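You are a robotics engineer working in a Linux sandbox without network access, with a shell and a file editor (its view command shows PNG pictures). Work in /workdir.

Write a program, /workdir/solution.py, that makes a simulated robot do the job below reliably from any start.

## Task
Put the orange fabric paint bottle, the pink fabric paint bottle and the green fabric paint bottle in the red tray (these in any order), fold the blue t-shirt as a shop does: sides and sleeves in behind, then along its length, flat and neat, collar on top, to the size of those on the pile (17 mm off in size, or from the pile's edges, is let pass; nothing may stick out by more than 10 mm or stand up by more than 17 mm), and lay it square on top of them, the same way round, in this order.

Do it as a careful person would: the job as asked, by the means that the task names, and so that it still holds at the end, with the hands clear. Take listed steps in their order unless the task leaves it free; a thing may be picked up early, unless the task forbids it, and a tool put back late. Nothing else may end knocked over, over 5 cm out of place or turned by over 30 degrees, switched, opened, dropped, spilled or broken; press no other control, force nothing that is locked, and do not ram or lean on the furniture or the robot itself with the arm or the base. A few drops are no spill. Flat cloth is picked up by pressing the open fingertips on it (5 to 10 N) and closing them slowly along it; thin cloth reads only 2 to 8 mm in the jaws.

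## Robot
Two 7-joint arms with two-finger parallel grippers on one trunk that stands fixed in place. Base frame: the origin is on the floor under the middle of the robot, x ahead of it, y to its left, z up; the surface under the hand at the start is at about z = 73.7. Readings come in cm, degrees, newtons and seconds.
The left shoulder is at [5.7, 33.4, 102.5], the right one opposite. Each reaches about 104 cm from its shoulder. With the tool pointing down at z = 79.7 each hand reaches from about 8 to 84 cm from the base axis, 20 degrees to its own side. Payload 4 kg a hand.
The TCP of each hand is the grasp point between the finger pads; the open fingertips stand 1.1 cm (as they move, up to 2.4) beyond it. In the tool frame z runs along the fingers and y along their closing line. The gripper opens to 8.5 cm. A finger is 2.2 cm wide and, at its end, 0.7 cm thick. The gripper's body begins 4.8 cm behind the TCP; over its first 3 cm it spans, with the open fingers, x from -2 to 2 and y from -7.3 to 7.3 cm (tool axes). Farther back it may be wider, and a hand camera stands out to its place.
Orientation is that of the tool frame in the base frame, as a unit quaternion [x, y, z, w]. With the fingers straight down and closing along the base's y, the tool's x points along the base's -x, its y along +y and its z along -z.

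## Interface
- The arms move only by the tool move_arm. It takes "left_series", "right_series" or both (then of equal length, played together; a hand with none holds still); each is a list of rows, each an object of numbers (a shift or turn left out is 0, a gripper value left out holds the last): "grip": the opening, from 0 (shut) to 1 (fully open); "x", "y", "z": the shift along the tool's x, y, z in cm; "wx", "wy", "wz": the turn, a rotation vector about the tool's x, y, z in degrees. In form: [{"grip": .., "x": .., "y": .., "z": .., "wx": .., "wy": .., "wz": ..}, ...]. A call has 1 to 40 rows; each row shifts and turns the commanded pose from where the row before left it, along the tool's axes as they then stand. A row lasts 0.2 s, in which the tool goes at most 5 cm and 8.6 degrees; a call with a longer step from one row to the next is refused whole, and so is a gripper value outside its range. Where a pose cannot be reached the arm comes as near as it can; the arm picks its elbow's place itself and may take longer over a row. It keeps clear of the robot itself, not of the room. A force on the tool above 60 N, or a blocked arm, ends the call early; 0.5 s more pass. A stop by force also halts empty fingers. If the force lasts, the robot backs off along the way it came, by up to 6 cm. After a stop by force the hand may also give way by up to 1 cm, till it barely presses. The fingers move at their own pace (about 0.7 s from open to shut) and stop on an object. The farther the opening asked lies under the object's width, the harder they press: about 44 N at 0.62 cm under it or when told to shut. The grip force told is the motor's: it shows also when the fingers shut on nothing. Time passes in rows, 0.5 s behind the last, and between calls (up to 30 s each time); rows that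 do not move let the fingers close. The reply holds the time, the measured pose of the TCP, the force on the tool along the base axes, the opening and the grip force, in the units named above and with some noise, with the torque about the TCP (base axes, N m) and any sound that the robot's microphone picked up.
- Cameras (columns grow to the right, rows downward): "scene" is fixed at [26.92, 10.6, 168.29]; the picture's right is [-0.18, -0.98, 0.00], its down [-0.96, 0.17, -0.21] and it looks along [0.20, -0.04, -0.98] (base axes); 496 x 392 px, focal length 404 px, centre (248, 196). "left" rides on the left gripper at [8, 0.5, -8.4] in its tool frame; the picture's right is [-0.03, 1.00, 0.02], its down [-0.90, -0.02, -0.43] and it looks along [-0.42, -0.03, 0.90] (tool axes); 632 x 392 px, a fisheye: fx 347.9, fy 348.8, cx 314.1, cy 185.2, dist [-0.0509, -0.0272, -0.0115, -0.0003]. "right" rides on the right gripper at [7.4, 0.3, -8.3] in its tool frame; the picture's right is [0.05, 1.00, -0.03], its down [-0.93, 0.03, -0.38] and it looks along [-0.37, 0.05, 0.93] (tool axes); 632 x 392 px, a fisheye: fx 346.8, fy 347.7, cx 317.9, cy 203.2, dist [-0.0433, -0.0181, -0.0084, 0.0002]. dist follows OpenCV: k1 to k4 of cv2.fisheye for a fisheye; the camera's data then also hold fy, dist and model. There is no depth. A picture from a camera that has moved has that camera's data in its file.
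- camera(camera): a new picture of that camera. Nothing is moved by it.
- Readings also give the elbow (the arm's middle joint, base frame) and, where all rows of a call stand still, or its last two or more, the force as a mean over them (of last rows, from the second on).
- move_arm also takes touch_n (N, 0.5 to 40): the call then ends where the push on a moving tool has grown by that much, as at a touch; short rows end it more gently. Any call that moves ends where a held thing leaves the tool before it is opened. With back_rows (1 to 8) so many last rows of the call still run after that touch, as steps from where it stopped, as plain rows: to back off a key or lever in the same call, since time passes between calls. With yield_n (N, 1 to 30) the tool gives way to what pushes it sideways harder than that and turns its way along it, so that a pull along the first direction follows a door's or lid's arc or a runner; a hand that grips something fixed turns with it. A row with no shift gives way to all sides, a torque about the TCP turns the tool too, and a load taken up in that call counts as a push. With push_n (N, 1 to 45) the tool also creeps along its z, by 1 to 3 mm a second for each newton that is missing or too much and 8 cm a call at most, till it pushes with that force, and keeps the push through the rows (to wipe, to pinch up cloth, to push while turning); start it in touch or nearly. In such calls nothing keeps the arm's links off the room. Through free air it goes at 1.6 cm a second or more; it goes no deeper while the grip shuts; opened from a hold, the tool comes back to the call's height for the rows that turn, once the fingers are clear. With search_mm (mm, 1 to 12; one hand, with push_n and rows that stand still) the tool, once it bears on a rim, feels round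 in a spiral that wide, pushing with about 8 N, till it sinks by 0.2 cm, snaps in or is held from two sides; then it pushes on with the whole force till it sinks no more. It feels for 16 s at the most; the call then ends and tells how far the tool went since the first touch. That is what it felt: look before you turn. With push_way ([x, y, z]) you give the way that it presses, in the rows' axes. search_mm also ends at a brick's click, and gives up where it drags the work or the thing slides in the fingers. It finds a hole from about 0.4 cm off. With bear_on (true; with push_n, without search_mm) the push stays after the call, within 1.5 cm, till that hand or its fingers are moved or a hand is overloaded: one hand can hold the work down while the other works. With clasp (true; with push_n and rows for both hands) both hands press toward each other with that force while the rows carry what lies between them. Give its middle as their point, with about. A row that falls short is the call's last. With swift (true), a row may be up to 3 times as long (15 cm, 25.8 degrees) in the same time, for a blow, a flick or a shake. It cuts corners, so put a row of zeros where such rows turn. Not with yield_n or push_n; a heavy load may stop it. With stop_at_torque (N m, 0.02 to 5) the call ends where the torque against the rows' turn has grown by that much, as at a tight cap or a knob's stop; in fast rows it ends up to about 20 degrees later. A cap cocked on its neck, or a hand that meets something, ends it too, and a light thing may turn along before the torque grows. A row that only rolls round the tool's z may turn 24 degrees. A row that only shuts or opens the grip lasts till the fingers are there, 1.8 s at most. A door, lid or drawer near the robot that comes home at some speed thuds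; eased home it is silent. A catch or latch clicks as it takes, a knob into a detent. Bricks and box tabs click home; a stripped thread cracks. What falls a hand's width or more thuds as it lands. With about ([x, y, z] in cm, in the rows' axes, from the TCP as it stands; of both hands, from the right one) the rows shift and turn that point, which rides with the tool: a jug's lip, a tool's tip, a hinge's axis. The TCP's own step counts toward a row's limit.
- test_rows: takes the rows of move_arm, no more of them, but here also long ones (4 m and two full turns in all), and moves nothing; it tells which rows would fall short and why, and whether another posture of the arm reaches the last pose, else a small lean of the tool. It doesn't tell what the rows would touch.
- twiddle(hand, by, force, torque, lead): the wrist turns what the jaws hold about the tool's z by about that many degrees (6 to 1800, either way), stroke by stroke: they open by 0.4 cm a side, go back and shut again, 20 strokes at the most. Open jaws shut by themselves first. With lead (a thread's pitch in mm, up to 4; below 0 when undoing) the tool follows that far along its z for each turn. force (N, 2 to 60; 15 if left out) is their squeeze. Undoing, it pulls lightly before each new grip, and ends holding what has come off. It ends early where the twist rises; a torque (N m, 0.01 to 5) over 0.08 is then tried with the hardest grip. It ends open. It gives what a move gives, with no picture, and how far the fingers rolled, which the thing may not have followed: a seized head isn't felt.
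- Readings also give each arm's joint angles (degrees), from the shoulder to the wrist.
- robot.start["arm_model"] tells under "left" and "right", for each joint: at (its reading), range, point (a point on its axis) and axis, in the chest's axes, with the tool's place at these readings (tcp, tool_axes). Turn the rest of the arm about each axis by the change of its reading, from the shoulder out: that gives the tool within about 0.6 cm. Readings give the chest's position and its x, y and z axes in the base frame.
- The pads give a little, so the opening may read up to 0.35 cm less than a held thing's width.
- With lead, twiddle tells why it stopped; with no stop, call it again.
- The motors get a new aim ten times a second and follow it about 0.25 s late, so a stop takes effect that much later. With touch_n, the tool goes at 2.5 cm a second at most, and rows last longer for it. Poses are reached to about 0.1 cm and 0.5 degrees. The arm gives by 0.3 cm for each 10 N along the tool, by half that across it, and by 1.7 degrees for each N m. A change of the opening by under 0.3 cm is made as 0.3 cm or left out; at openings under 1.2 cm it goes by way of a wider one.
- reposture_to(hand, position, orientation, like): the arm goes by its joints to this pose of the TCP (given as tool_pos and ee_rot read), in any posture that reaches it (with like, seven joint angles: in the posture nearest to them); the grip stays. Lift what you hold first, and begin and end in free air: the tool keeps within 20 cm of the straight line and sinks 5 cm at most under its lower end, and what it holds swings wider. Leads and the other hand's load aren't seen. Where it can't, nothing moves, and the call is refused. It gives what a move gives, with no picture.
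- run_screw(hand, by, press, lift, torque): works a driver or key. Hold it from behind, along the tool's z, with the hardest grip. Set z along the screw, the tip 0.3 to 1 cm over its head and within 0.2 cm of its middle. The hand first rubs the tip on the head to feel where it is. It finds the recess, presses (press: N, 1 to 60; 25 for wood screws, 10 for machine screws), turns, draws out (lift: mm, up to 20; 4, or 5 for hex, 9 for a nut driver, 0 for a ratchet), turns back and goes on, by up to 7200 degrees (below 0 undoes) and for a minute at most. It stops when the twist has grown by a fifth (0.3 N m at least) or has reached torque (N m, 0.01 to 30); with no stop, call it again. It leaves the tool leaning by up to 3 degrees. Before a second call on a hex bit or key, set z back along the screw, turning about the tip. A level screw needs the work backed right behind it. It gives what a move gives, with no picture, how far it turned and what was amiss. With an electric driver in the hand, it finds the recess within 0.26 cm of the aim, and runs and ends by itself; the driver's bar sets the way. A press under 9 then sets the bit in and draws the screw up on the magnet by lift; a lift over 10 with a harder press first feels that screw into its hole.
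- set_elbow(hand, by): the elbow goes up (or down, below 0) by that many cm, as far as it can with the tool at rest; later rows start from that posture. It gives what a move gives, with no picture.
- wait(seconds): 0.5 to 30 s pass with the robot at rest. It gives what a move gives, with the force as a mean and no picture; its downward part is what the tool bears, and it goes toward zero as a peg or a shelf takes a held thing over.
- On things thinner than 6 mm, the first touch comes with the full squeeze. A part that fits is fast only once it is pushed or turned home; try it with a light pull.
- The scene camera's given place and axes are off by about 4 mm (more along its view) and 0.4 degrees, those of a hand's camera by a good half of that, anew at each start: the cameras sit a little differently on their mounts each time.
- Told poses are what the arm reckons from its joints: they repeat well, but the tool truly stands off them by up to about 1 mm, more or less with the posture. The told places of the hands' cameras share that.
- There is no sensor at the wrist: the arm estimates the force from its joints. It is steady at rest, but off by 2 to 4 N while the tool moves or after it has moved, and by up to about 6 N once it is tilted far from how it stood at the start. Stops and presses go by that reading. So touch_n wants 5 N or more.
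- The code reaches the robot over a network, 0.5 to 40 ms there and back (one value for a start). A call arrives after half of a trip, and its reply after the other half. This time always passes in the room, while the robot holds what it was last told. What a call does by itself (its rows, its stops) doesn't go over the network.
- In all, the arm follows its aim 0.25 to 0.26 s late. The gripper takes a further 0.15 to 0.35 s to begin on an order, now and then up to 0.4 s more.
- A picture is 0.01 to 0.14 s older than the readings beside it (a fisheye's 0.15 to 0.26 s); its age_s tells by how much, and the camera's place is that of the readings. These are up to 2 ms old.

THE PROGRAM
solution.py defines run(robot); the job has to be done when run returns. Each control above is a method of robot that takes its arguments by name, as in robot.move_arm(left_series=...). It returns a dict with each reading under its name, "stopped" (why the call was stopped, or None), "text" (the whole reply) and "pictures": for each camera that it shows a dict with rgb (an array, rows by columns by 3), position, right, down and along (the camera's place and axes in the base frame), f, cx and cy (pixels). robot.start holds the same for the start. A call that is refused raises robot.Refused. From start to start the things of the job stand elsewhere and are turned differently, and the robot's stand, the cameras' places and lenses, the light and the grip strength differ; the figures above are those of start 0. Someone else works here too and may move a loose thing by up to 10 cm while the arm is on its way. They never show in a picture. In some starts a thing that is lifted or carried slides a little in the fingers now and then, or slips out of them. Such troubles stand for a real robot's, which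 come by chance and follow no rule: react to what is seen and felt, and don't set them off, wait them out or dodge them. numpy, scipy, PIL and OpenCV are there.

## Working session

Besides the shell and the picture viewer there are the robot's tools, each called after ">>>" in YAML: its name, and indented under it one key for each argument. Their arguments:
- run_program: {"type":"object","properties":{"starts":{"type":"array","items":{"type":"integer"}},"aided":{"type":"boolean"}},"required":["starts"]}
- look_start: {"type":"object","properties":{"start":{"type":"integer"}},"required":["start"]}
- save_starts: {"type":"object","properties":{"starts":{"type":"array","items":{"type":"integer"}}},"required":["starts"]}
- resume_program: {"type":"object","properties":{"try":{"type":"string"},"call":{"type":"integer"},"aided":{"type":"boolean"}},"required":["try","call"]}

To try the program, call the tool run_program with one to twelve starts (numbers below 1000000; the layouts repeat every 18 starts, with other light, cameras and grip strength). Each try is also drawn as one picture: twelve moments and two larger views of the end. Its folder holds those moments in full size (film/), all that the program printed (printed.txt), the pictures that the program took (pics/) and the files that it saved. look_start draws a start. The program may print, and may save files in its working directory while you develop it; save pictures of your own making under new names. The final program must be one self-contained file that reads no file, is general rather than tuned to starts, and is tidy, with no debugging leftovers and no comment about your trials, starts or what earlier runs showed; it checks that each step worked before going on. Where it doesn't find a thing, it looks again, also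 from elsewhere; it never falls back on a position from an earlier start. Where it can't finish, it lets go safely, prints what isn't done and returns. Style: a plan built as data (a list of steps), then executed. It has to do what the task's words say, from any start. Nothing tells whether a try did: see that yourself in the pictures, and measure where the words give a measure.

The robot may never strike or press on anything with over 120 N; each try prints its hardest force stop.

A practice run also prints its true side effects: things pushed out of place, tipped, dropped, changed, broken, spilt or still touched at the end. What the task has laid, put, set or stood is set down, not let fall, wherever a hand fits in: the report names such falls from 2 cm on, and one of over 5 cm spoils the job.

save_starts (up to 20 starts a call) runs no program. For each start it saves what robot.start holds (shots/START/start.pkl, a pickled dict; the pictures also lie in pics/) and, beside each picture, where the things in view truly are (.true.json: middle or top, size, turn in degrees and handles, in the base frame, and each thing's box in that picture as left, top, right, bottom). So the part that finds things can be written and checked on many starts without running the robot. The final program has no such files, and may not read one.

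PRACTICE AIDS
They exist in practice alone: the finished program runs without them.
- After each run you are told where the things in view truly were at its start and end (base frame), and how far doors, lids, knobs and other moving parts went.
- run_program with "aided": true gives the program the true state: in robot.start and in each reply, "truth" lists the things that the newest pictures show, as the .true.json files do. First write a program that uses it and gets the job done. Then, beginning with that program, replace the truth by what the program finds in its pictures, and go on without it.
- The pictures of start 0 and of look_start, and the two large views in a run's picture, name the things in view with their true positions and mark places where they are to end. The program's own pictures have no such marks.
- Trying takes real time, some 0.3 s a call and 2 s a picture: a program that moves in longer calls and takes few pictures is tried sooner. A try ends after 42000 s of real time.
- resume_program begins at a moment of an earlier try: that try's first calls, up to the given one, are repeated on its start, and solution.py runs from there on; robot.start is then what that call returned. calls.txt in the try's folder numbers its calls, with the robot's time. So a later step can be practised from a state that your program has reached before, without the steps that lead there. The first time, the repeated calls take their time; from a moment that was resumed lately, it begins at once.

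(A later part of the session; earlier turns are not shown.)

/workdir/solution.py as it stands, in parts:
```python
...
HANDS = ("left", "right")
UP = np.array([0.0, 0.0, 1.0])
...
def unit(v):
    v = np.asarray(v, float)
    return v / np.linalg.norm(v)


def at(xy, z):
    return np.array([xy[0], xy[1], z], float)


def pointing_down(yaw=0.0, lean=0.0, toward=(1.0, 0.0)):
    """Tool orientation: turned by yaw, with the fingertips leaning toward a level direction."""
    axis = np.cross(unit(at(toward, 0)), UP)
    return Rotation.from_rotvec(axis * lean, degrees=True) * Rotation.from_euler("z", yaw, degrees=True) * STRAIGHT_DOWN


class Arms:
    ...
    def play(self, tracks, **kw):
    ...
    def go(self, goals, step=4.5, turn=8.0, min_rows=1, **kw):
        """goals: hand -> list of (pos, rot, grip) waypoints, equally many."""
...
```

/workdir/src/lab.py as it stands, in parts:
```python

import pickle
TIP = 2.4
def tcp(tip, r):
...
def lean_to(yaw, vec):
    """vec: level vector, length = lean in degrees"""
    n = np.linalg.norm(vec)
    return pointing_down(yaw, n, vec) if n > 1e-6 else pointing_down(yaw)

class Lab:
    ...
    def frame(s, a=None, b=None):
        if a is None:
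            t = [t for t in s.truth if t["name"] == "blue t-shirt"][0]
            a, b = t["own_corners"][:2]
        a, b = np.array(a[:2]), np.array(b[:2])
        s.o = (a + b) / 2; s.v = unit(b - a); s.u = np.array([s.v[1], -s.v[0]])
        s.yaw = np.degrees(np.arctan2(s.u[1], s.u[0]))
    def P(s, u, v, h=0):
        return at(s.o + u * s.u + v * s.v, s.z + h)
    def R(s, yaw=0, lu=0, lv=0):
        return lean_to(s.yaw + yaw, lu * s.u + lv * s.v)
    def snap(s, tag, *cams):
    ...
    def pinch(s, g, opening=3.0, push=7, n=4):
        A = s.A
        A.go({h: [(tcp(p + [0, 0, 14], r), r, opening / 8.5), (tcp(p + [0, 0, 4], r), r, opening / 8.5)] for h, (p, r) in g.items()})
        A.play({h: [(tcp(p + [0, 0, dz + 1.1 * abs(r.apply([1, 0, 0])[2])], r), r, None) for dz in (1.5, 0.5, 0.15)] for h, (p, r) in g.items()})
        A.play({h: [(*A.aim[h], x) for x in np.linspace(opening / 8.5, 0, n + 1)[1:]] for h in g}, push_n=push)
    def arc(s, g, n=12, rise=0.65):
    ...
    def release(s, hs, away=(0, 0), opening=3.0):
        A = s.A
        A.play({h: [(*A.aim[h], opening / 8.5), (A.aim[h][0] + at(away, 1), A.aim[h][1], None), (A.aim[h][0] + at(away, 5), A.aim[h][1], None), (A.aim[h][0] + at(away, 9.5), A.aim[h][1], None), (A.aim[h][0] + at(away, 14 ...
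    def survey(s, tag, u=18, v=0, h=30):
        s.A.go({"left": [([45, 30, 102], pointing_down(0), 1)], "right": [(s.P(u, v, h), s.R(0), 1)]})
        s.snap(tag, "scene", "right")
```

```bash
cd /workdir; python3 - <<'EOF'
s=open('src/lab.py').read()
s=s.replace('''import pickle
TIP''','''import pickle, builtins
_log = open("log.txt", "w")
def print(*a):
    builtins.print(*a, file=_log, flush=True)
TIP''')
s+='''    def fit(s, h, p, yaw=0, lu=0, lv=0, way=None, far=71.0):
        sh = np.array([6, 33.5 if h == "left" else -33.5, 102.5])
        w = unit((p - sh)[:2]) if way is None else way[0] * s.u + way[1] * s.v
        for a in range(0, 60):
            r = lean_to(s.yaw + yaw, lu * s.u + lv * s.v + a * w)
            if np.linalg.norm(p - r.apply([0, 0, 33.4]) - sh) < far:
                break
        print("fit", h, a)
        return p, r

def variant(robot, keys):
    k = [round(float(x), 2) for x in robot.start["pictures"]["scene"]["position"]]
    return keys.index(k)
'''
open('src/lab.py','w').write(s)
open('src/mk.py','w').write('''import sys,pickle
keys=[[round(float(x),2) for x in pickle.load(open(f"/workdir/shots/{s}/start.pkl","rb"))["pictures"]["scene"]["position"]] for s in sys.argv[2:]]
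open("/workdir/solution.py","w").write("".join(open("/workdir/src/"+f+".py").read() for f in ("motion","lab",sys.argv[1]))+"\\nKEYS=%r\\n"%keys)
''')
EOF
cat > src/e2.py <<'EOF'

def run(robot):
    L = Lab(robot); L.frame(); P, R, A, F = L.P, L.R, L.A, L.fit
    var = variant(robot, KEYS)
    print("variant", var)
    one = {0: (33.3, -22.5, 0, 0, 0, 3.0, 0),
           1: (32, -21.3, -26, 0, 0, 3.6, 26),
           2: (34.8, -22.5, -116, -4.5, 2.2, 3.4, -90),
           3: (31.5, -22.4, -26, 2, 4.5, 3.4, 26),
           4: (36, -17, 0, 0, 0, 3.0, 0),
           5: (24, -15.5, 0, 0, 5, 3.4, 0)}
    if var in one:
        u, v, yaw, lu, lv, op, yaw2 = one[var]
        L.pinch({"right": F("right", P(u, v), yaw, lu, lv)}, opening=op)
        L.snap("pinched", "right")
        L.arc({"right": F("right", P(u, -19.7 - v, 2), yaw2, 0, -30)})
        L.snap("over", "right")
        L.release(["right"], 2 * L.v)
        L.survey("done", u=15, h=34)
        return
    if var in (6, 7, 8):
        L.pinch({"left": F("left", P(33.3, 22.5), way=(1, 0)), "right": (P(2, 15.5), R(0, 0, -5))}, opening=3.3)
        L.snap("pinched", "left", "right")
        L.arc({"left": F("left", P(33.3, -2.8, 2)), "right": (P(2, 4.2, 2), R(0, 0, 15))})
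        L.snap("over", "scene", "left", "right")
        L.release(HANDS, -2 * L.v)
        L.survey("done", u=15, h=34)
        def side(tag):
            A.go({"right": [(P(-2, 6, 12), R(0, 20), 1)]}); L.snap(tag, "right")
        side("side0")
        if var == 6:   # press the loop at the hem, shut fingers
            A.go({"right": [(P(2, 8.3, 8), R(0), 0), (P(2, 8.3, 3.2), R(0), 0)]}, step=3)
            A.play({"right": [(*A.aim["right"], None)] * 5}, push_n=20)
        if var == 7:   # iron along it
            A.go({"right": [(P(14, 8.3, 8), R(0), 0), (P(14, 8.3, 3.2), R(0), 0)]}, step=3)
            p, r = A.aim["right"]
            A.play({"right": [(p - at(L.u, 0) * k, r, None) for k in [0, 0] + list(range(1, 14))]}, push_n=4)
        if var == 8:   # open fingers, hard
            A.go({"right": [(P(5, 8.3, 8), R(-90), 0.6), (P(5, 8.3, 3.0), R(-90), 0.6)]}, step=3)
            A.play({"right": [(*A.aim["right"], None)] * 5}, push_n=40)
        L.snap("press", "right")
        p, r = A.aim["right"]
        A.go({"right": [(p + 9 * UP, r, None)]})
        side("side1")
        L.survey("pressed", u=15, h=34)
        return
    hem = {9: (P(2.2, -14.4), R(-45, 18, -18), R(20, 15, -30)),
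           10: (P(1.2, -14.8), R(-90, 5, -25), R(-60, 0, -45)),
           11: (P(2, -14.4), R(0, 15, -4), R(0, 10, -35))}[var]
    A.go({"right": [(P(30, -24, 25), R(0), 0.4)]})
    L.pinch({"right": F("right", P(33.3, -22.5), way=(1, 0)), "left": hem[:2]}, opening=3.3)
    L.snap("pinched", "left", "right", "scene")
    L.arc({"right": F("right", P(33.3, 2.8, 2), 0, 0, -5), "left": (P(2, -4.8, 2), hem[2])})
    L.snap("over", "scene", "left", "right")
    L.release(HANDS, 2 * L.v)
    A.go({"left": [([45, 30, 102], pointing_down(0), 1)]})
    L.survey("done", u=15, h=34)
EOF
python3 src/mk.py e2 8 26 44 62 80 98 116 134 152 170 188 206
```

```text
(no output)
```

>>> run_program:
  starts: [8,26,44,62,80,98,116,134,152,170,188,206]
  aided: true

```text
start 8: the program ran to its end; ended at 14 s after 10 calls; force stops 0; side effects: none; picture: runs/006_start8/film.png
truly, at the start (base frame, cm): fabric paint bottle middle [37.3, 18.8, 79.7], turned 65.0 degrees; red tray top [53.9, 11.2, 75.3], turned -93.0 degrees; fabric paint bottle middle [34.0, 8.5, 79.7], turned -102.0 degrees; fabric paint bottle middle [41.4, 2.8, 79.7], turned -81.0 degrees; blue t-shirt middle [56.4, -19.5, 75.2], its own corners (two of the hem, then the upper outer ends) [[32.3, -34.8, 75.1], [34.1, -1.6, 75.2], [69.2, 5.1, 75.3], [66.5, -45.3, 75.3]], the middle of its top edge [76.6, -20.5, 75.1], 100% lying open; bottle tray middle [53.9, 11.2, 76.0], turned -93.0 degrees; folded white t-shirt middle [42.0, -52.0, 77.9]
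truly, at the end (base frame, cm): fabric paint bottle middle [37.3, 18.8, 79.7], turned 65.0 degrees; red tray top [53.9, 11.2, 75.3], turned -93.0 degrees; fabric paint bottle middle [34.0, 8.5, 79.7], turned -102.0 degrees; fabric paint bottle middle [41.4, 2.8, 79.7], turned -81.0 degrees; blue t-shirt middle [56.9, -17.3, 75.4], its own corners (two of the hem, then the upper outer ends) [[33.4, -26.1, 75.7], [34.9, -2.3, 75.1], [69.6, 3.8, 75.1], [66.7, -18.9, 77.2]], the middle of its top edge [76.6, -21.9, 75.1], 78% lying open; bottle tray middle [53.9, 11.2, 76.0], turned -93.0 degrees

start 26: the program ran to its end; ended at 13 s after 10 calls; force stops 0; side effects: none; picture: runs/006_start26/film.png
truly, at the start (base frame, cm): fabric paint bottle middle [37.3, 18.8, 79.7], turned 65.0 degrees; red tray top [53.9, 11.2, 75.3], turned -93.0 degrees; fabric paint bottle middle [34.0, 8.5, 79.7], turned -102.0 degrees; fabric paint bottle middle [41.4, 2.8, 79.7], turned -81.0 degrees; blue t-shirt middle [56.4, -19.4, 75.2], its own corners (two of the hem, then the upper outer ends) [[32.3, -34.8, 75.1], [34.1, -1.6, 75.2], [69.2, 5.1, 75.3], [66.5, -45.3, 75.3]], the middle of its top edge [76.6, -20.5, 75.1], 100% lying open; bottle tray middle [53.9, 11.2, 76.0], turned -93.0 degrees; folded white t-shirt middle [42.0, -52.0, 77.9]; folded yellow t-shirt middle [42.6, -51.4, 75.9]
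truly, at the end (base frame, cm): fabric paint bottle middle [37.3, 18.8, 79.7], turned 65.0 degrees; red tray top [53.9, 11.2, 75.3], turned -93.0 degrees; fabric paint bottle middle [34.0, 8.5, 79.7], turned -102.0 degrees; fabric paint bottle middle [41.4, 2.8, 79.7], turned -81.0 degrees; blue t-shirt middle [56.5, -16.8, 75.4], its own corners (two of the hem, then the upper outer ends) [[32.3, -23.6, 75.7], [34.7, -1.7, 75.4], [69.8, 4.1, 75.3], [66.0, -13.1, 76.6]], the middle of its top edge [76.6, -21.8, 75.1], 79% lying open; bottle tray middle [53.9, 11.2, 76.0], turned -93.0 degrees

start 44: the program ran to its end; ended at 23 s after 10 calls; force stops 0; side effects: none; picture: runs/006_start44/film.png
truly, at the start (base frame, cm): fabric paint bottle middle [37.3, 18.8, 79.7], turned 65.0 degrees; red tray top [53.9, 11.2, 75.3], turned -93.0 degrees; fabric paint bottle middle [34.0, 8.5, 79.7], turned -102.0 degrees; fabric paint bottle middle [41.4, 2.8, 79.7], turned -81.0 degrees; blue t-shirt middle [56.4, -19.5, 75.2], its own corners (two of the hem, then the upper outer ends) [[32.3, -34.8, 75.1], [34.1, -1.6, 75.2], [69.2, 5.1, 75.3], [66.5, -45.3, 75.3]], the middle of its top edge [76.6, -20.5, 75.1], 100% lying open; bottle tray middle [53.9, 11.2, 76.0], turned -93.0 degrees; folded white t-shirt middle [42.0, -52.0, 77.9]; folded yellow t-shirt middle [42.6, -51.4, 75.9]
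truly, at the end (base frame, cm): fabric paint bottle middle [37.3, 18.8, 79.7], turned 65.0 degrees; red tray top [53.9, 11.2, 75.3], turned -93.0 degrees; fabric paint bottle middle [34.0, 8.5, 79.7], turned -102.0 degrees; fabric paint bottle middle [41.4, 2.8, 79.7], turned -81.0 degrees; blue t-shirt middle [56.9, -16.2, 75.5], its own corners (two of the hem, then the upper outer ends) [[33.2, -21.2, 75.7], [34.4, -2.5, 75.3], [69.1, 4.8, 75.3], [69.4, -19.2, 77.2]], the middle of its top edge [77.0, -20.4, 75.1], 75% lying open; bottle tray middle [53.9, 11.2, 76.0], turned -93.0 degrees

start 62: the program ran to its end; ended at 13 s after 10 calls; force stops 0; side effects: none; picture: runs/006_start62/film.png
truly, at the start (base frame, cm): fabric paint bottle middle [37.3, 18.8, 79.7], turned 65.0 degrees; red tray top [53.9, 11.2, 75.3], turned -93.0 degrees; fabric paint bottle middle [34.0, 8.5, 79.7], turned -102.0 degrees; fabric paint bottle middle [41.4, 2.8, 79.7], turned -81.0 degrees; blue t-shirt middle [56.4, -19.4, 75.2], its own corners (two of the hem, then the upper outer ends) [[32.3, -34.8, 75.1], [34.1, -1.6, 75.2], [69.2, 5.1, 75.3], [66.5, -45.3, 75.3]], the middle of its top edge [76.6, -20.5, 75.1], 100% lying open; bottle tray middle [53.9, 11.2, 76.0], turned -93.0 degrees; folded white t-shirt middle [42.0, -52.0, 77.9]; folded yellow t-shirt middle [42.6, -51.4, 75.9]
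truly, at the end (base frame, cm): fabric paint bottle middle [37.3, 18.8, 79.7], turned 65.0 degrees; red tray top [53.9, 11.2, 75.3], turned -93.0 degrees; fabric paint bottle middle [34.0, 8.5, 79.7], turned -102.0 degrees; fabric paint bottle middle [41.4, 2.8, 79.7], turned -81.0 degrees; blue t-shirt middle [56.2, -16.7, 75.5], its own corners (two of the hem, then the upper outer ends) [[32.2, -25.8, 75.8], [34.1, -1.6, 75.4], [69.2, 5.1, 75.3], [63.5, -18.1, 78.8]], the middle of its top edge [76.5, -20.7, 75.1], 83% lying open; bottle tray middle [53.9, 11.2, 76.0], turned -93.0 degrees

start 80: the program ran to its end; ended at 13 s after 10 calls; force stops 0; side effects: none; picture: runs/006_start80/film.png
truly, at the start (base frame, cm): fabric paint bottle middle [37.3, 18.8, 79.7], turned 65.0 degrees; red tray top [53.9, 11.2, 75.3], turned -93.0 degrees; fabric paint bottle middle [34.0, 8.5, 79.7], turned -102.0 degrees; fabric paint bottle middle [41.4, 2.8, 79.7], turned -81.0 degrees; blue t-shirt middle [56.4, -19.4, 75.2], its own corners (two of the hem, then the upper outer ends) [[32.3, -34.8, 75.1], [34.1, -1.6, 75.2], [69.2, 5.1, 75.3], [66.5, -45.3, 75.3]], the middle of its top edge [76.6, -20.5, 75.1], 100% lying open; bottle tray middle [53.9, 11.2, 76.0], turned -93.0 degrees; folded white t-shirt middle [42.0, -52.0, 77.9]; folded yellow t-shirt middle [42.6, -51.4, 75.9]
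truly, at the end (base frame, cm): fabric paint bottle middle [37.3, 18.8, 79.7], turned 65.0 degrees; red tray top [53.9, 11.2, 75.3], turned -93.0 degrees; fabric paint bottle middle [34.0, 8.5, 79.7], turned -102.0 degrees; fabric paint bottle middle [41.4, 2.8, 79.7], turned -81.0 degrees; blue t-shirt middle [57.1, -17.8, 75.5], its own corners (two of the hem, then the upper outer ends) [[33.0, -24.7, 76.1], [35.0, -2.3, 75.4], [70.1, 4.0, 75.3], [68.2, -29.8, 78.0]], the middle of its top edge [77.2, -21.5, 75.1], 81% lying open; bottle tray middle [53.9, 11.2, 76.0], turned -93.0 degrees

start 98: the program ran to its end; ended at 18 s after 10 calls; force stops 0; side effects: none; picture: runs/006_start98/film.png
truly, at the start (base frame, cm): fabric paint bottle middle [37.3, 18.8, 79.7], turned 65.0 degrees; red tray top [53.9, 11.2, 75.3], turned -93.0 degrees; fabric paint bottle middle [34.0, 8.5, 79.7], turned -102.0 degrees; fabric paint bottle middle [41.4, 2.8, 79.7], turned -81.0 degrees; blue t-shirt middle [56.4, -19.5, 75.2], its own corners (two of the hem, then the upper outer ends) [[32.3, -34.8, 75.1], [34.1, -1.6, 75.2], [69.2, 5.1, 75.3], [66.5, -45.3, 75.3]], the middle of its top edge [76.6, -20.5, 75.1], 100% lying open; bottle tray middle [53.9, 11.2, 76.0], turned -93.0 degrees; folded white t-shirt middle [42.0, -52.0, 77.9]
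truly, at the end (base frame, cm): fabric paint bottle middle [37.3, 18.8, 79.7], turned 65.0 degrees; red tray top [53.9, 11.2, 75.3], turned -93.0 degrees; fabric paint bottle middle [34.0, 8.5, 79.7], turned -102.0 degrees; fabric paint bottle middle [41.4, 2.8, 79.7], turned -81.0 degrees; blue t-shirt middle [56.3, -18.4, 75.5], its own corners (two of the hem, then the upper outer ends) [[37.2, -34.6, 75.1], [34.1, -2.9, 75.4], [69.1, 4.4, 75.3], [59.1, -36.1, 75.2]], the middle of its top edge [76.5, -21.2, 75.1], 87% lying open; bottle tray middle [53.9, 11.2, 76.0], turned -93.0 degrees

start 116: the program ran to its end; ended at 28 s after 24 calls; force stops 0; side effects: none; picture: runs/006_start116/film.png
truly, at the start (base frame, cm): fabric paint bottle middle [37.3, 18.8, 79.7], turned 65.0 degrees; red tray top [53.9, 11.2, 75.3], turned -93.0 degrees; fabric paint bottle middle [34.0, 8.5, 79.7], turned -102.0 degrees; fabric paint bottle middle [41.4, 2.8, 79.7], turned -81.0 degrees; blue t-shirt middle [56.4, -19.4, 75.2], its own corners (two of the hem, then the upper outer ends) [[32.3, -34.8, 75.1], [34.1, -1.6, 75.2], [69.2, 5.1, 75.3], [66.5, -45.3, 75.3]], the middle of its top edge [76.6, -20.5, 75.1], 100% lying open; bottle tray middle [53.9, 11.2, 76.0], turned -93.0 degrees; folded white t-shirt middle [42.0, -52.0, 77.9]; folded yellow t-shirt middle [42.6, -51.4, 75.9]
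truly, at the end (base frame, cm): fabric paint bottle middle [37.3, 18.8, 79.7], turned 65.0 degrees; red tray top [53.9, 11.2, 75.3], turned -93.0 degrees; fabric paint bottle middle [34.0, 8.5, 79.7], turned -102.0 degrees; fabric paint bottle middle [41.4, 2.8, 79.7], turned -81.0 degrees; blue t-shirt middle [56.0, -21.9, 75.4], its own corners (two of the hem, then the upper outer ends) [[32.3, -33.3, 75.1], [33.8, -15.4, 76.9], [66.1, -25.4, 77.8], [66.5, -43.7, 75.3]], the middle of its top edge [76.4, -18.9, 75.1], 76% lying open; bottle tray middle [53.9, 11.2, 76.0], turned -93.0 degrees

start 134: the program ran to its end; ended at 34 s after 24 calls; force stops 0; side effects: none; picture: runs/006_start134/film.png
truly, at the start (base frame, cm): fabric paint bottle middle [37.3, 18.8, 79.7], turned 65.0 degrees; red tray top [53.9, 11.2, 75.3], turned -93.0 degrees; fabric paint bottle middle [34.0, 8.5, 79.7], turned -102.0 degrees; fabric paint bottle middle [41.4, 2.8, 79.7], turned -81.0 degrees; blue t-shirt middle [56.4, -19.4, 75.2], its own corners (two of the hem, then the upper outer ends) [[32.3, -34.8, 75.1], [34.1, -1.6, 75.2], [69.2, 5.1, 75.3], [66.5, -45.3, 75.3]], the middle of its top edge [76.6, -20.5, 75.1], 100% lying open; bottle tray middle [53.9, 11.2, 76.0], turned -93.0 degrees; folded white t-shirt middle [42.0, -52.0, 77.9]; folded yellow t-shirt middle [42.6, -51.4, 75.9]
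truly, at the end (base frame, cm): fabric paint bottle middle [37.3, 18.8, 79.7], turned 65.0 degrees; red tray top [53.9, 11.2, 75.3], turned -93.0 degrees; fabric paint bottle middle [34.0, 8.5, 79.7], turned -102.0 degrees; fabric paint bottle middle [41.4, 2.8, 79.7], turned -81.0 degrees; blue t-shirt middle [53.5, -21.5, 75.4], its own corners (two of the hem, then the upper outer ends) [[31.4, -35.7, 75.1], [31.2, -18.1, 76.6], [63.5, -20.4, 76.9], [66.8, -41.8, 75.2]], the middle of its top edge [73.2, -15.9, 75.1], 75% lying open; bottle tray middle [53.9, 11.2, 76.0], turned -93.0 degrees

start 152: the program ran to its end; ended at 35 s after 24 calls; force stops 0; side effects: none; picture: runs/006_start152/film.png
truly, at the start (base frame, cm): fabric paint bottle middle [37.3, 18.8, 79.7], turned 65.0 degrees; red tray top [53.9, 11.2, 75.3], turned -93.0 degrees; fabric paint bottle middle [34.0, 8.5, 79.7], turned -102.0 degrees; fabric paint bottle middle [41.4, 2.8, 79.7], turned -81.0 degrees; blue t-shirt middle [56.4, -19.4, 75.2], its own corners (two of the hem, then the upper outer ends) [[32.3, -34.8, 75.1], [34.1, -1.6, 75.2], [69.2, 5.1, 75.3], [66.5, -45.3, 75.3]], the middle of its top edge [76.6, -20.5, 75.1], 100% lying open; bottle tray middle [53.9, 11.2, 76.0], turned -93.0 degrees; folded white t-shirt middle [42.0, -52.0, 77.9]; folded yellow t-shirt middle [42.6, -51.4, 75.9]
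truly, at the end (base frame, cm): fabric paint bottle middle [37.3, 18.8, 79.7], turned 65.0 degrees; red tray top [53.9, 11.2, 75.3], turned -93.0 degrees; fabric paint bottle middle [34.0, 8.5, 79.7], turned -102.0 degrees; fabric paint bottle middle [41.4, 2.8, 79.7], turned -81.0 degrees; blue t-shirt middle [56.1, -21.6, 75.4], its own corners (two of the hem, then the upper outer ends) [[32.7, -33.5, 75.1], [33.8, -16.1, 76.5], [66.0, -25.3, 77.6], [67.0, -43.1, 75.3]], the middle of its top edge [76.5, -18.3, 75.1], 76% lying open; bottle tray middle [53.9, 11.2, 76.0], turned -93.0 degrees

start 170: the program ran to its end; ended at 24 s after 16 calls; force stops 0; side effects: none; picture: runs/006_start170/film.png
truly, at the start (base frame, cm): fabric paint bottle middle [37.3, 18.8, 79.7], turned 65.0 degrees; red tray top [53.9, 11.2, 75.3], turned -93.0 degrees; fabric paint bottle middle [34.0, 8.5, 79.7], turned -102.0 degrees; fabric paint bottle middle [41.4, 2.8, 79.7], turned -81.0 degrees; blue t-shirt middle [56.4, -19.4, 75.2], its own corners (two of the hem, then the upper outer ends) [[32.3, -34.8, 75.1], [34.1, -1.6, 75.2], [69.2, 5.1, 75.3], [66.5, -45.3, 75.3]], the middle of its top edge [76.6, -20.5, 75.1], 100% lying open; bottle tray middle [53.9, 11.2, 76.0], turned -93.0 degrees
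truly, at the end (base frame, cm): fabric paint bottle middle [37.3, 18.8, 79.7], turned 65.0 degrees; red tray top [53.9, 11.2, 75.3], turned -93.0 degrees; fabric paint bottle middle [34.0, 8.5, 79.7], turned -102.0 degrees; fabric paint bottle middle [41.4, 2.8, 79.7], turned -81.0 degrees; blue t-shirt middle [55.0, -16.9, 75.4], its own corners (two of the hem, then the upper outer ends) [[32.9, -23.9, 76.5], [33.2, -3.7, 75.1], [68.6, 3.0, 75.3], [66.0, -14.6, 77.6]], the middle of its top edge [73.9, -23.2, 75.1], 72% lying open; bottle tray middle [53.9, 11.2, 76.0], turned -93.0 degrees

start 188: the program ran to its end; ended at 28 s after 16 calls; force stops 0; side effects: none; picture: runs/006_start188/film.png
truly, at the start (base frame, cm): fabric paint bottle middle [37.3, 18.8, 79.7], turned 65.0 degrees; red tray top [53.9, 11.2, 75.3], turned -93.0 degrees; fabric paint bottle middle [34.0, 8.5, 79.7], turned -102.0 degrees; fabric paint bottle middle [41.4, 2.8, 79.7], turned -81.0 degrees; blue t-shirt middle [56.4, -19.4, 75.2], its own corners (two of the hem, then the upper outer ends) [[32.3, -34.8, 75.1], [34.1, -1.6, 75.2], [69.2, 5.1, 75.3], [66.5, -45.3, 75.3]], the middle of its top edge [76.6, -20.5, 75.1], 100% lying open; bottle tray middle [53.9, 11.2, 76.0], turned -93.0 degrees; folded white t-shirt middle [42.0, -52.0, 77.9]; folded yellow t-shirt middle [42.6, -51.4, 75.9]
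truly, at the end (base frame, cm): fabric paint bottle middle [37.3, 18.8, 79.7], turned 65.0 degrees; red tray top [53.9, 11.2, 75.3], turned -93.0 degrees; fabric paint bottle middle [34.0, 8.5, 79.7], turned -102.0 degrees; fabric paint bottle middle [41.4, 2.8, 79.7], turned -81.0 degrees; blue t-shirt middle [56.3, -16.4, 75.4], its own corners (two of the hem, then the upper outer ends) [[34.1, -19.8, 78.9], [34.5, -2.0, 75.1], [69.7, 3.4, 75.3], [67.2, -14.1, 77.4]], the middle of its top edge [75.8, -22.6, 75.1], 74% lying open; bottle tray middle [53.9, 11.2, 76.0], turned -93.0 degrees

start 206: the program ran to its end; ended at 21 s after 16 calls; force stops 0; side effects: none; picture: runs/006_start206/film.png
truly, at the start (base frame, cm): fabric paint bottle middle [37.3, 18.8, 79.7], turned 65.0 degrees; red tray top [53.9, 11.2, 75.3], turned -93.0 degrees; fabric paint bottle middle [34.0, 8.5, 79.7], turned -102.0 degrees; fabric paint bottle middle [41.4, 2.8, 79.7], turned -81.0 degrees; blue t-shirt middle [56.4, -19.4, 75.2], its own corners (two of the hem, then the upper outer ends) [[32.3, -34.8, 75.1], [34.1, -1.6, 75.2], [69.2, 5.1, 75.3], [66.5, -45.3, 75.3]], the middle of its top edge [76.6, -20.5, 75.1], 100% lying open; bottle tray middle [53.9, 11.2, 76.0], turned -93.0 degrees; folded white t-shirt middle [42.0, -52.0, 77.9]; folded yellow t-shirt middle [42.6, -51.4, 75.9]
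truly, at the end (base frame, cm): fabric paint bottle middle [37.3, 18.8, 79.7], turned 65.0 degrees; red tray top [53.9, 11.2, 75.3], turned -93.0 degrees; fabric paint bottle middle [34.0, 8.5, 79.7], turned -102.0 degrees; fabric paint bottle middle [41.4, 2.8, 79.7], turned -81.0 degrees; blue t-shirt middle [56.5, -17.0, 75.4], its own corners (two of the hem, then the upper outer ends) [[33.2, -20.6, 77.5], [34.3, -2.8, 75.1], [69.5, 3.6, 75.2], [67.4, -19.1, 76.8]], the middle of its top edge [76.4, -22.2, 75.1], 75% lying open; bottle tray middle [53.9, 11.2, 76.0], turned -93.0 degrees
```

```bash
cd /workdir; for s in 8 26 44 62 80 98 116 134 152 170 188 206; do grep -h "variant\|TRUE\|!!\|open 0\.[0-9]* [0-9][0-9]" runs/*_start$s/log.txt | sed 's/aim.*F /F /' | cut -c1-170; done; ls runs
```

```text
variant 0
 t 6.3 real 66 right F [-0.6 -0.5  7.4] open 0.2 38.0 None
TRUE pinched [[0.2, -17.3, 0.1], [0.9, 16.0, 0.1], [35.2, 23.9, 0.1], [34.8, -23.7, 0.4]] neck [43.5, -1.4, 0.1] top 1.3
 t 9.3 real 81 right F [ 0.2 -0.8  1.3] open 0.2 37.7 None
TRUE over [[0.6, -7.9, 0.7], [0.8, 16.0, 0.2], [35.2, 23.9, 0.1], [33.7, 1.5, 1.9]] neck [43.5, -1.3, 0.1] top 3.0
TRUE done [[0.6, -7.9, 0.7], [0.8, 16.0, 0.1], [35.2, 23.9, 0.1], [33.5, 1.1, 2.2]] neck [43.5, -1.3, 0.1] top 2.7
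variant 1
 t 6.2 real 90 right F [-0.5 -1.4  6.4] open 0.35 29.0 None
TRUE pinched [[-0.3, -16.7, 0.1], [0.6, 16.6, 0.4], [35.3, 24.2, 0.3], [34.5, -24.3, 0.8]] neck [43.5, -1.2, 0.1] top 1.9
 t 9.1 real 177 right F [-2.1 -1.8  1.4] open 0.35 28.0 None
TRUE over [[-0.5, -5.5, 0.7], [0.6, 16.6, 0.4], [35.3, 24.2, 0.3], [35.1, 0.7, 2.2]] neck [43.4, -1.3, 0.1] top 2.8
TRUE done [[-0.6, -5.4, 0.7], [0.6, 16.6, 0.4], [35.3, 24.2, 0.3], [32.5, 6.9, 1.6]] neck [43.5, -1.2, 0.1] top 2.5
variant 2
 t 15.0 real 241 right F [-0.5  0.2  7.2] open 0.28 41.7 None
TRUE pinched [[0.8, -17.6, 0.1], [0.3, 15.7, 0.3], [34.6, 24.8, 0.3], [34.1, -24.1, 1.3]] neck [43.8, -0.2, 0.1] top 1.9
 t 18.0 real 94 right F [-0.4  1.3  2.5] open 0.25 42.0 None
TRUE over [[0.3, -3.0, 0.7], [0.3, 15.7, 0.3], [34.6, 24.9, 0.3], [34.8, 1.7, 3.6]] neck [43.8, 0.2, 0.1] top 4.5
TRUE done [[0.2, -3.0, 0.7], [0.3, 15.7, 0.3], [34.6, 24.9, 0.3], [36.2, 1.0, 2.2]] neck [43.9, 0.2, 0.1] top 2.7
variant 3
 t 6.3 real 77 right F [-0.5 -1.4  5.9] open 0.2 25.6 None
TRUE pinched [[-0.0, -16.6, 0.2], [-0.0, 16.6, 0.4], [34.7, 25.2, 0.3], [34.9, -23.9, 0.6]] neck [43.4, -0.2, 0.1] top 2.0
 t 9.6 real 91 right F [-0.2 -0.8 -2.4] open 0.2 26.0 None
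TRUE over [[-0.4, -7.7, 0.6], [-0.0, 16.6, 0.4], [34.7, 25.2, 0.3], [32.7, 1.3, 3.8]] neck [43.4, -0.2, 0.1] top 5.8
TRUE done [[-0.6, -7.6, 0.8], [-0.0, 16.6, 0.4], [34.7, 25.2, 0.3], [30.3, 1.7, 3.8]] neck [43.4, -0.2, 0.1] top 3.8
variant 4
 t 5.2 real 72 right F [-1.1  1.7  7.2] open 0.2 41.1 None
TRUE pinched [[0.2, -17.1, 0.1], [0.9, 16.2, 0.4], [35.6, 24.1, 0.3], [36.5, -23.5, 0.6]] neck [43.8, -1.3, 0.1] top 1.3
 t 8.1 real 87 right F [-0.3  0.  -0.1] open 0.2 40.9 None
TRUE over [[0.1, -6.7, 0.9], [0.9, 16.0, 0.4], [35.6, 24.2, 0.3], [36.0, -9.3, 2.9]] neck [44.1, -0.9, 0.1] top 3.3
TRUE done [[0.2, -6.5, 1.1], [0.9, 16.0, 0.4], [35.6, 24.2, 0.3], [35.6, -9.7, 3.0]] neck [44.1, -0.9, 0.1] top 3.2
variant 5
 t 10.7 real 163 right F [0.2 0.2 6.9] open 0.19 30.0 None
TRUE pinched [[1.2, -18.0, 0.1], [0.1, 15.3, 0.4], [34.6, 24.6, 0.3], [33.6, -25.4, 0.3]] neck [43.4, -0.7, 0.1] top 1.3
 t 13.7 real 72 right F [-0.2 -1.7 -0.6] open 0.19 29.0 None
TRUE over [[5.0, -16.0, 0.1], [0.1, 15.3, 0.4], [34.6, 24.5, 0.3], [26.8, -16.4, 0.2]] neck [43.4, -0.7, 0.1] top 3.6
TRUE done [[4.9, -16.2, 0.1], [0.1, 15.3, 0.4], [34.6, 24.5, 0.3], [26.8, -16.5, 0.2]] neck [43.4, -0.7, 0.1] top 3.5
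variant 6
 t 7.3 real 97 left F [-0.3  0.4  7.1] open 0.3 30.6 None
 t 7.3 real 97 right F [-0.2  0.   7.2] open 0.22 30.6 None
TRUE pinched [[-0.1, -15.1, 0.2], [0.5, 15.6, 0.3], [34.7, 23.6, 0.1], [34.6, -23.7, 0.4]] neck [43.4, 1.6, 0.1] top 1.5
 t 10.3 real 99 left F [-0.6  0.   0.9] open 0.3 30.5 None
 t 10.3 real 99 right F [-0.3  0.3  0.8] open 0.22 30.5 None
TRUE over [[-0.1, -15.1, 0.1], [0.4, 4.3, 2.0], [34.2, -2.1, 1.1], [34.6, -23.7, 0.3]] neck [43.2, 1.5, 0.1] top 3.3
   !! ['left hand out of reach, approached as far as the arm can: row 5 (row 5: joint 4 at its end (1 is at the shoulder); short by 1.2 cm and 0.0 degrees)']
TRUE done [[-0.1, -15.1, 0.1], [0.4, 2.8, 1.8], [33.2, -5.4, 2.8], [34.6, -23.7, 0.3]] neck [43.2, 1.6, 0.1] top 3.1
TRUE side0 [[-0.1, -15.1, 0.1], [0.4, 2.8, 1.8], [33.2, -5.4, 2.8], [34.6, -23.7, 0.3]] neck [43.2, 1.6, 0.1] top 3.1
 t 21.5 real 15 right F [-1.7  0.   2. ] open 0.0 16.8 None
 t 23.1 real 59 right F [-3.1 -1.5 19.7] open 0.0 16.6 None
TRUE press [[-0.1, -15.1, 0.1], [0.4, 2.8, 1.9], [33.2, -5.4, 2.8], [34.6, -23.7, 0.3]] neck [43.2, 1.6, 0.1] top 3.1
 t 24.0 real 16 right F [-1.1  0.5 -0.4] open 0.0 16.7 None
TRUE side1 [[-0.1, -15.1, 0.1], [0.4, 2.8, 1.9], [33.2, -5.4, 2.8], [34.6, -23.7, 0.3]] neck [43.2, 1.6, 0.1] top 3.1
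TRUE pressed [[-0.1, -15.1, 0.1], [0.4, 2.8, 1.9], [33.2, -5.4, 2.8], [34.6, -23.7, 0.3]] neck [43.2, 1.6, 0.1] top 3.1
variant 7
 t 10.6 real 248 left F [-3.3  0.4  7.8] open 0.31 15.3 None
TRUE pinched [[0.0, -15.1, 0.1], [0.7, 15.6, 0.1], [34.8, 23.7, 0.1], [34.6, -23.8, 0.2]] neck [43.4, 1.5, 0.1] top 1.4
 t 13.7 real 102 left F [-2.2 -0.1 -1.2] open 0.29 14.8 None
TRUE over [[0.0, -15.1, 0.1], [0.7, 4.2, 1.8], [34.4, -2.1, 0.9], [34.6, -23.8, 0.1]] neck [43.3, 1.5, 0.1] top 3.2
   !! ['left hand out of reach, approached as far as the arm can: row 5 (row 5: joint 4 at its end (1 is at the shoulder); short by 1.2 cm and 0.0 degrees)']
TRUE done [[0.0, -15.1, 0.1], [0.8, 2.2, 1.6], [33.7, -2.5, 1.9], [34.6, -23.8, 0.1]] neck [43.3, 1.5, 0.1] top 2.7
TRUE side0 [[0.0, -15.1, 0.1], [0.8, 2.2, 1.6], [33.7, -2.5, 1.9], [34.6, -23.8, 0.1]] neck [43.3, 1.5, 0.1] top 2.7
 t 25.2 real 7 right F [ 0.2 -0.2  2.6] open 0.0 16.3 None
 t 28.8 real 35 right F [ 4.9 -1.6  6.2] open 0.0 16.4 None
TRUE press [[-0.8, -17.6, 0.1], [-2.0, -0.0, 1.6], [30.4, -0.6, 1.9], [34.8, -21.7, 0.2]] neck [39.8, 4.5, 0.1] top 2.8
 t 29.7 real 4 right F [-1.1 -1.1  0. ] open 0.0 16.3 None
TRUE side1 [[-0.8, -17.6, 0.1], [-2.0, -0.0, 1.6], [30.4, -0.6, 1.9], [34.8, -21.7, 0.2]] neck [39.8, 4.5, 0.1] top 2.8
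TRUE pressed [[-0.8, -17.6, 0.1], [-2.0, -0.0, 1.6], [30.4, -0.6, 1.9], [34.8, -21.7, 0.2]] neck [39.8, 4.5, 0.1] top 2.8
variant 8
 t 11.1 real 210 left F [-2.2 -2.3  6.3] open 0.25 43.0 None
 t 11.1 real 210 right F [-2.  -1.9  8.2] open 0.25 38.6 None
TRUE pinched [[-0.1, -15.0, 0.2], [1.0, 15.6, 1.5], [34.8, 23.5, 0.1], [34.5, -23.8, 0.3]] neck [43.4, 1.5, 0.1] top 1.5
 t 14.1 real 99 left F [-3.2  0.6 -0.3] open 0.25 42.3 None
 t 14.1 real 99 right F [-1.3  0.1  1.3] open 0.25 38.8 None
TRUE over [[-0.1, -15.1, 0.1], [0.9, 3.9, 2.9], [34.2, -1.6, 1.1], [34.5, -23.8, 0.3]] neck [43.3, 1.1, 0.1] top 3.7
   !! ['left hand out of reach, approached as far as the arm can: row 5 (row 5: joint 4 at its end (1 is at the shoulder); short by 1.2 cm and 0.0 degrees)']
TRUE done [[0.3, -15.3, 0.1], [0.7, 2.1, 1.6], [33.4, -5.4, 2.6], [35.1, -23.0, 0.2]] neck [43.3, 2.2, 0.1] top 2.6
TRUE side0 [[0.3, -15.3, 0.1], [0.7, 2.1, 1.6], [33.4, -5.4, 2.6], [35.1, -23.0, 0.2]] neck [43.3, 2.2, 0.1] top 2.6
TRUE press [[0.3, -15.3, 0.1], [0.7, 2.2, 1.6], [33.2, -5.4, 2.6], [35.1, -23.0, 0.2]] neck [43.2, 2.2, 0.1] top 2.6
   !! ['stopped in row 2 (right hand): the held thing left the tool; the commanded pose is now the measured one']
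TRUE side1 [[0.3, -15.3, 0.1], [0.5, 2.1, 1.5], [33.1, -5.3, 2.6], [35.1, -23.0, 0.3]] neck [43.2, 2.2, 0.1] top 2.6
TRUE pressed [[0.3, -15.3, 0.1], [0.5, 2.1, 1.5], [33.1, -5.3, 2.6], [35.1, -23.0, 0.3]] neck [43.2, 2.2, 0.1] top 2.6
variant 9
 t 11.5 real 118 right F [-1.7 -0.3  7.5] open 0.27 30.6 None
 t 11.5 real 118 left F [-1.  -1.7  8.2] open 0.15 21.3 None
TRUE pinched [[0.7, -15.8, 0.1], [-0.7, 14.3, 0.1], [33.7, 23.6, 0.3], [34.7, -23.7, 0.1]] neck [42.7, -1.5, 0.1] top 1.3
 t 14.8 real 93 right F [-1.  -0.7  1.5] open 0.27 30.3 None
 t 14.8 real 93 left F [ 0.7 -1.  -1.7] open 0.15 21.9 None
TRUE over [[1.0, -7.0, 1.2], [-0.7, 14.4, 0.1], [34.1, 23.2, 0.3], [34.3, 1.8, 0.9]] neck [41.5, -2.5, 0.1] top 3.4
TRUE done [[0.0, -5.7, 1.5], [-0.8, 14.5, 0.1], [34.2, 23.1, 0.3], [32.6, 5.4, 2.6]] neck [40.9, -2.8, 0.1] top 2.9
variant 10
 t 15.7 real 214 right F [-0.4  2.5  6.8] open 0.33 21.2 None
 t 15.7 real 214 left F [ 0.  -0.3  6.9] open 0.29 10.3 None
TRUE pinched [[0.9, -16.6, 0.6], [0.3, 15.7, 0.4], [35.0, 23.8, 0.3], [34.5, -23.6, 0.0]] neck [43.4, -1.6, 0.1] top 1.3
 t 18.7 real 116 right F [ 0.  -2.3  3.5] open 0.33 21.1 None
TRUE over [[1.5, -5.9, 2.4], [0.2, 16.4, 0.1], [35.3, 23.5, 0.3], [34.2, 1.8, 1.2]] neck [42.8, -2.1, 0.1] top 3.4
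TRUE done [[1.0, -1.5, 3.9], [0.4, 16.2, 0.1], [35.3, 23.5, 0.3], [33.7, 5.9, 2.4]] neck [42.8, -2.1, 0.1] top 3.9
variant 11
 t 11.1 real 87 right F [-0.2  1.1  6.9] open 0.24 29.8 None
 t 11.1 real 87 left F [2.3 0.3 6.8] open 0.29 34.8 None
TRUE pinched [[0.3, -15.9, 0.1], [0.3, 15.3, 0.2], [35.0, 23.8, 0.3], [34.6, -23.8, 0.1]] neck [43.5, -1.4, 0.1] top 1.4
 t 14.1 real 98 right F [-1.   0.8 -0.6] open 0.24 28.7 None
 t 14.1 real 98 left F [ 2.8 -1.   0.8] open 0.29 34.5 None
TRUE over [[-0.1, -5.9, 2.0], [0.3, 15.4, 0.1], [35.1, 23.7, 0.2], [34.4, 1.7, 1.4]] neck [43.4, -1.7, 0.1] top 4.0
TRUE done [[0.1, -2.4, 2.5], [0.3, 15.4, 0.1], [35.1, 23.7, 0.2], [34.2, 1.0, 1.8]] neck [43.4, -1.7, 0.1] top 3.3
002_start3
003_start3
004_start10
004_start7
004_start8
006_start116
006_start134
006_start152
006_start170
006_start188
006_start206
006_start26
006_start44
006_start62
006_start8
006_start80
006_start98
```

```bash
cd /workdir; python3 src/view.py 4 '006*' done:right:r; cp v/a.png v/b.png; python3 src/view.py 3 '006*' side0:right press:right side1:right
```

```text
(no output)
```

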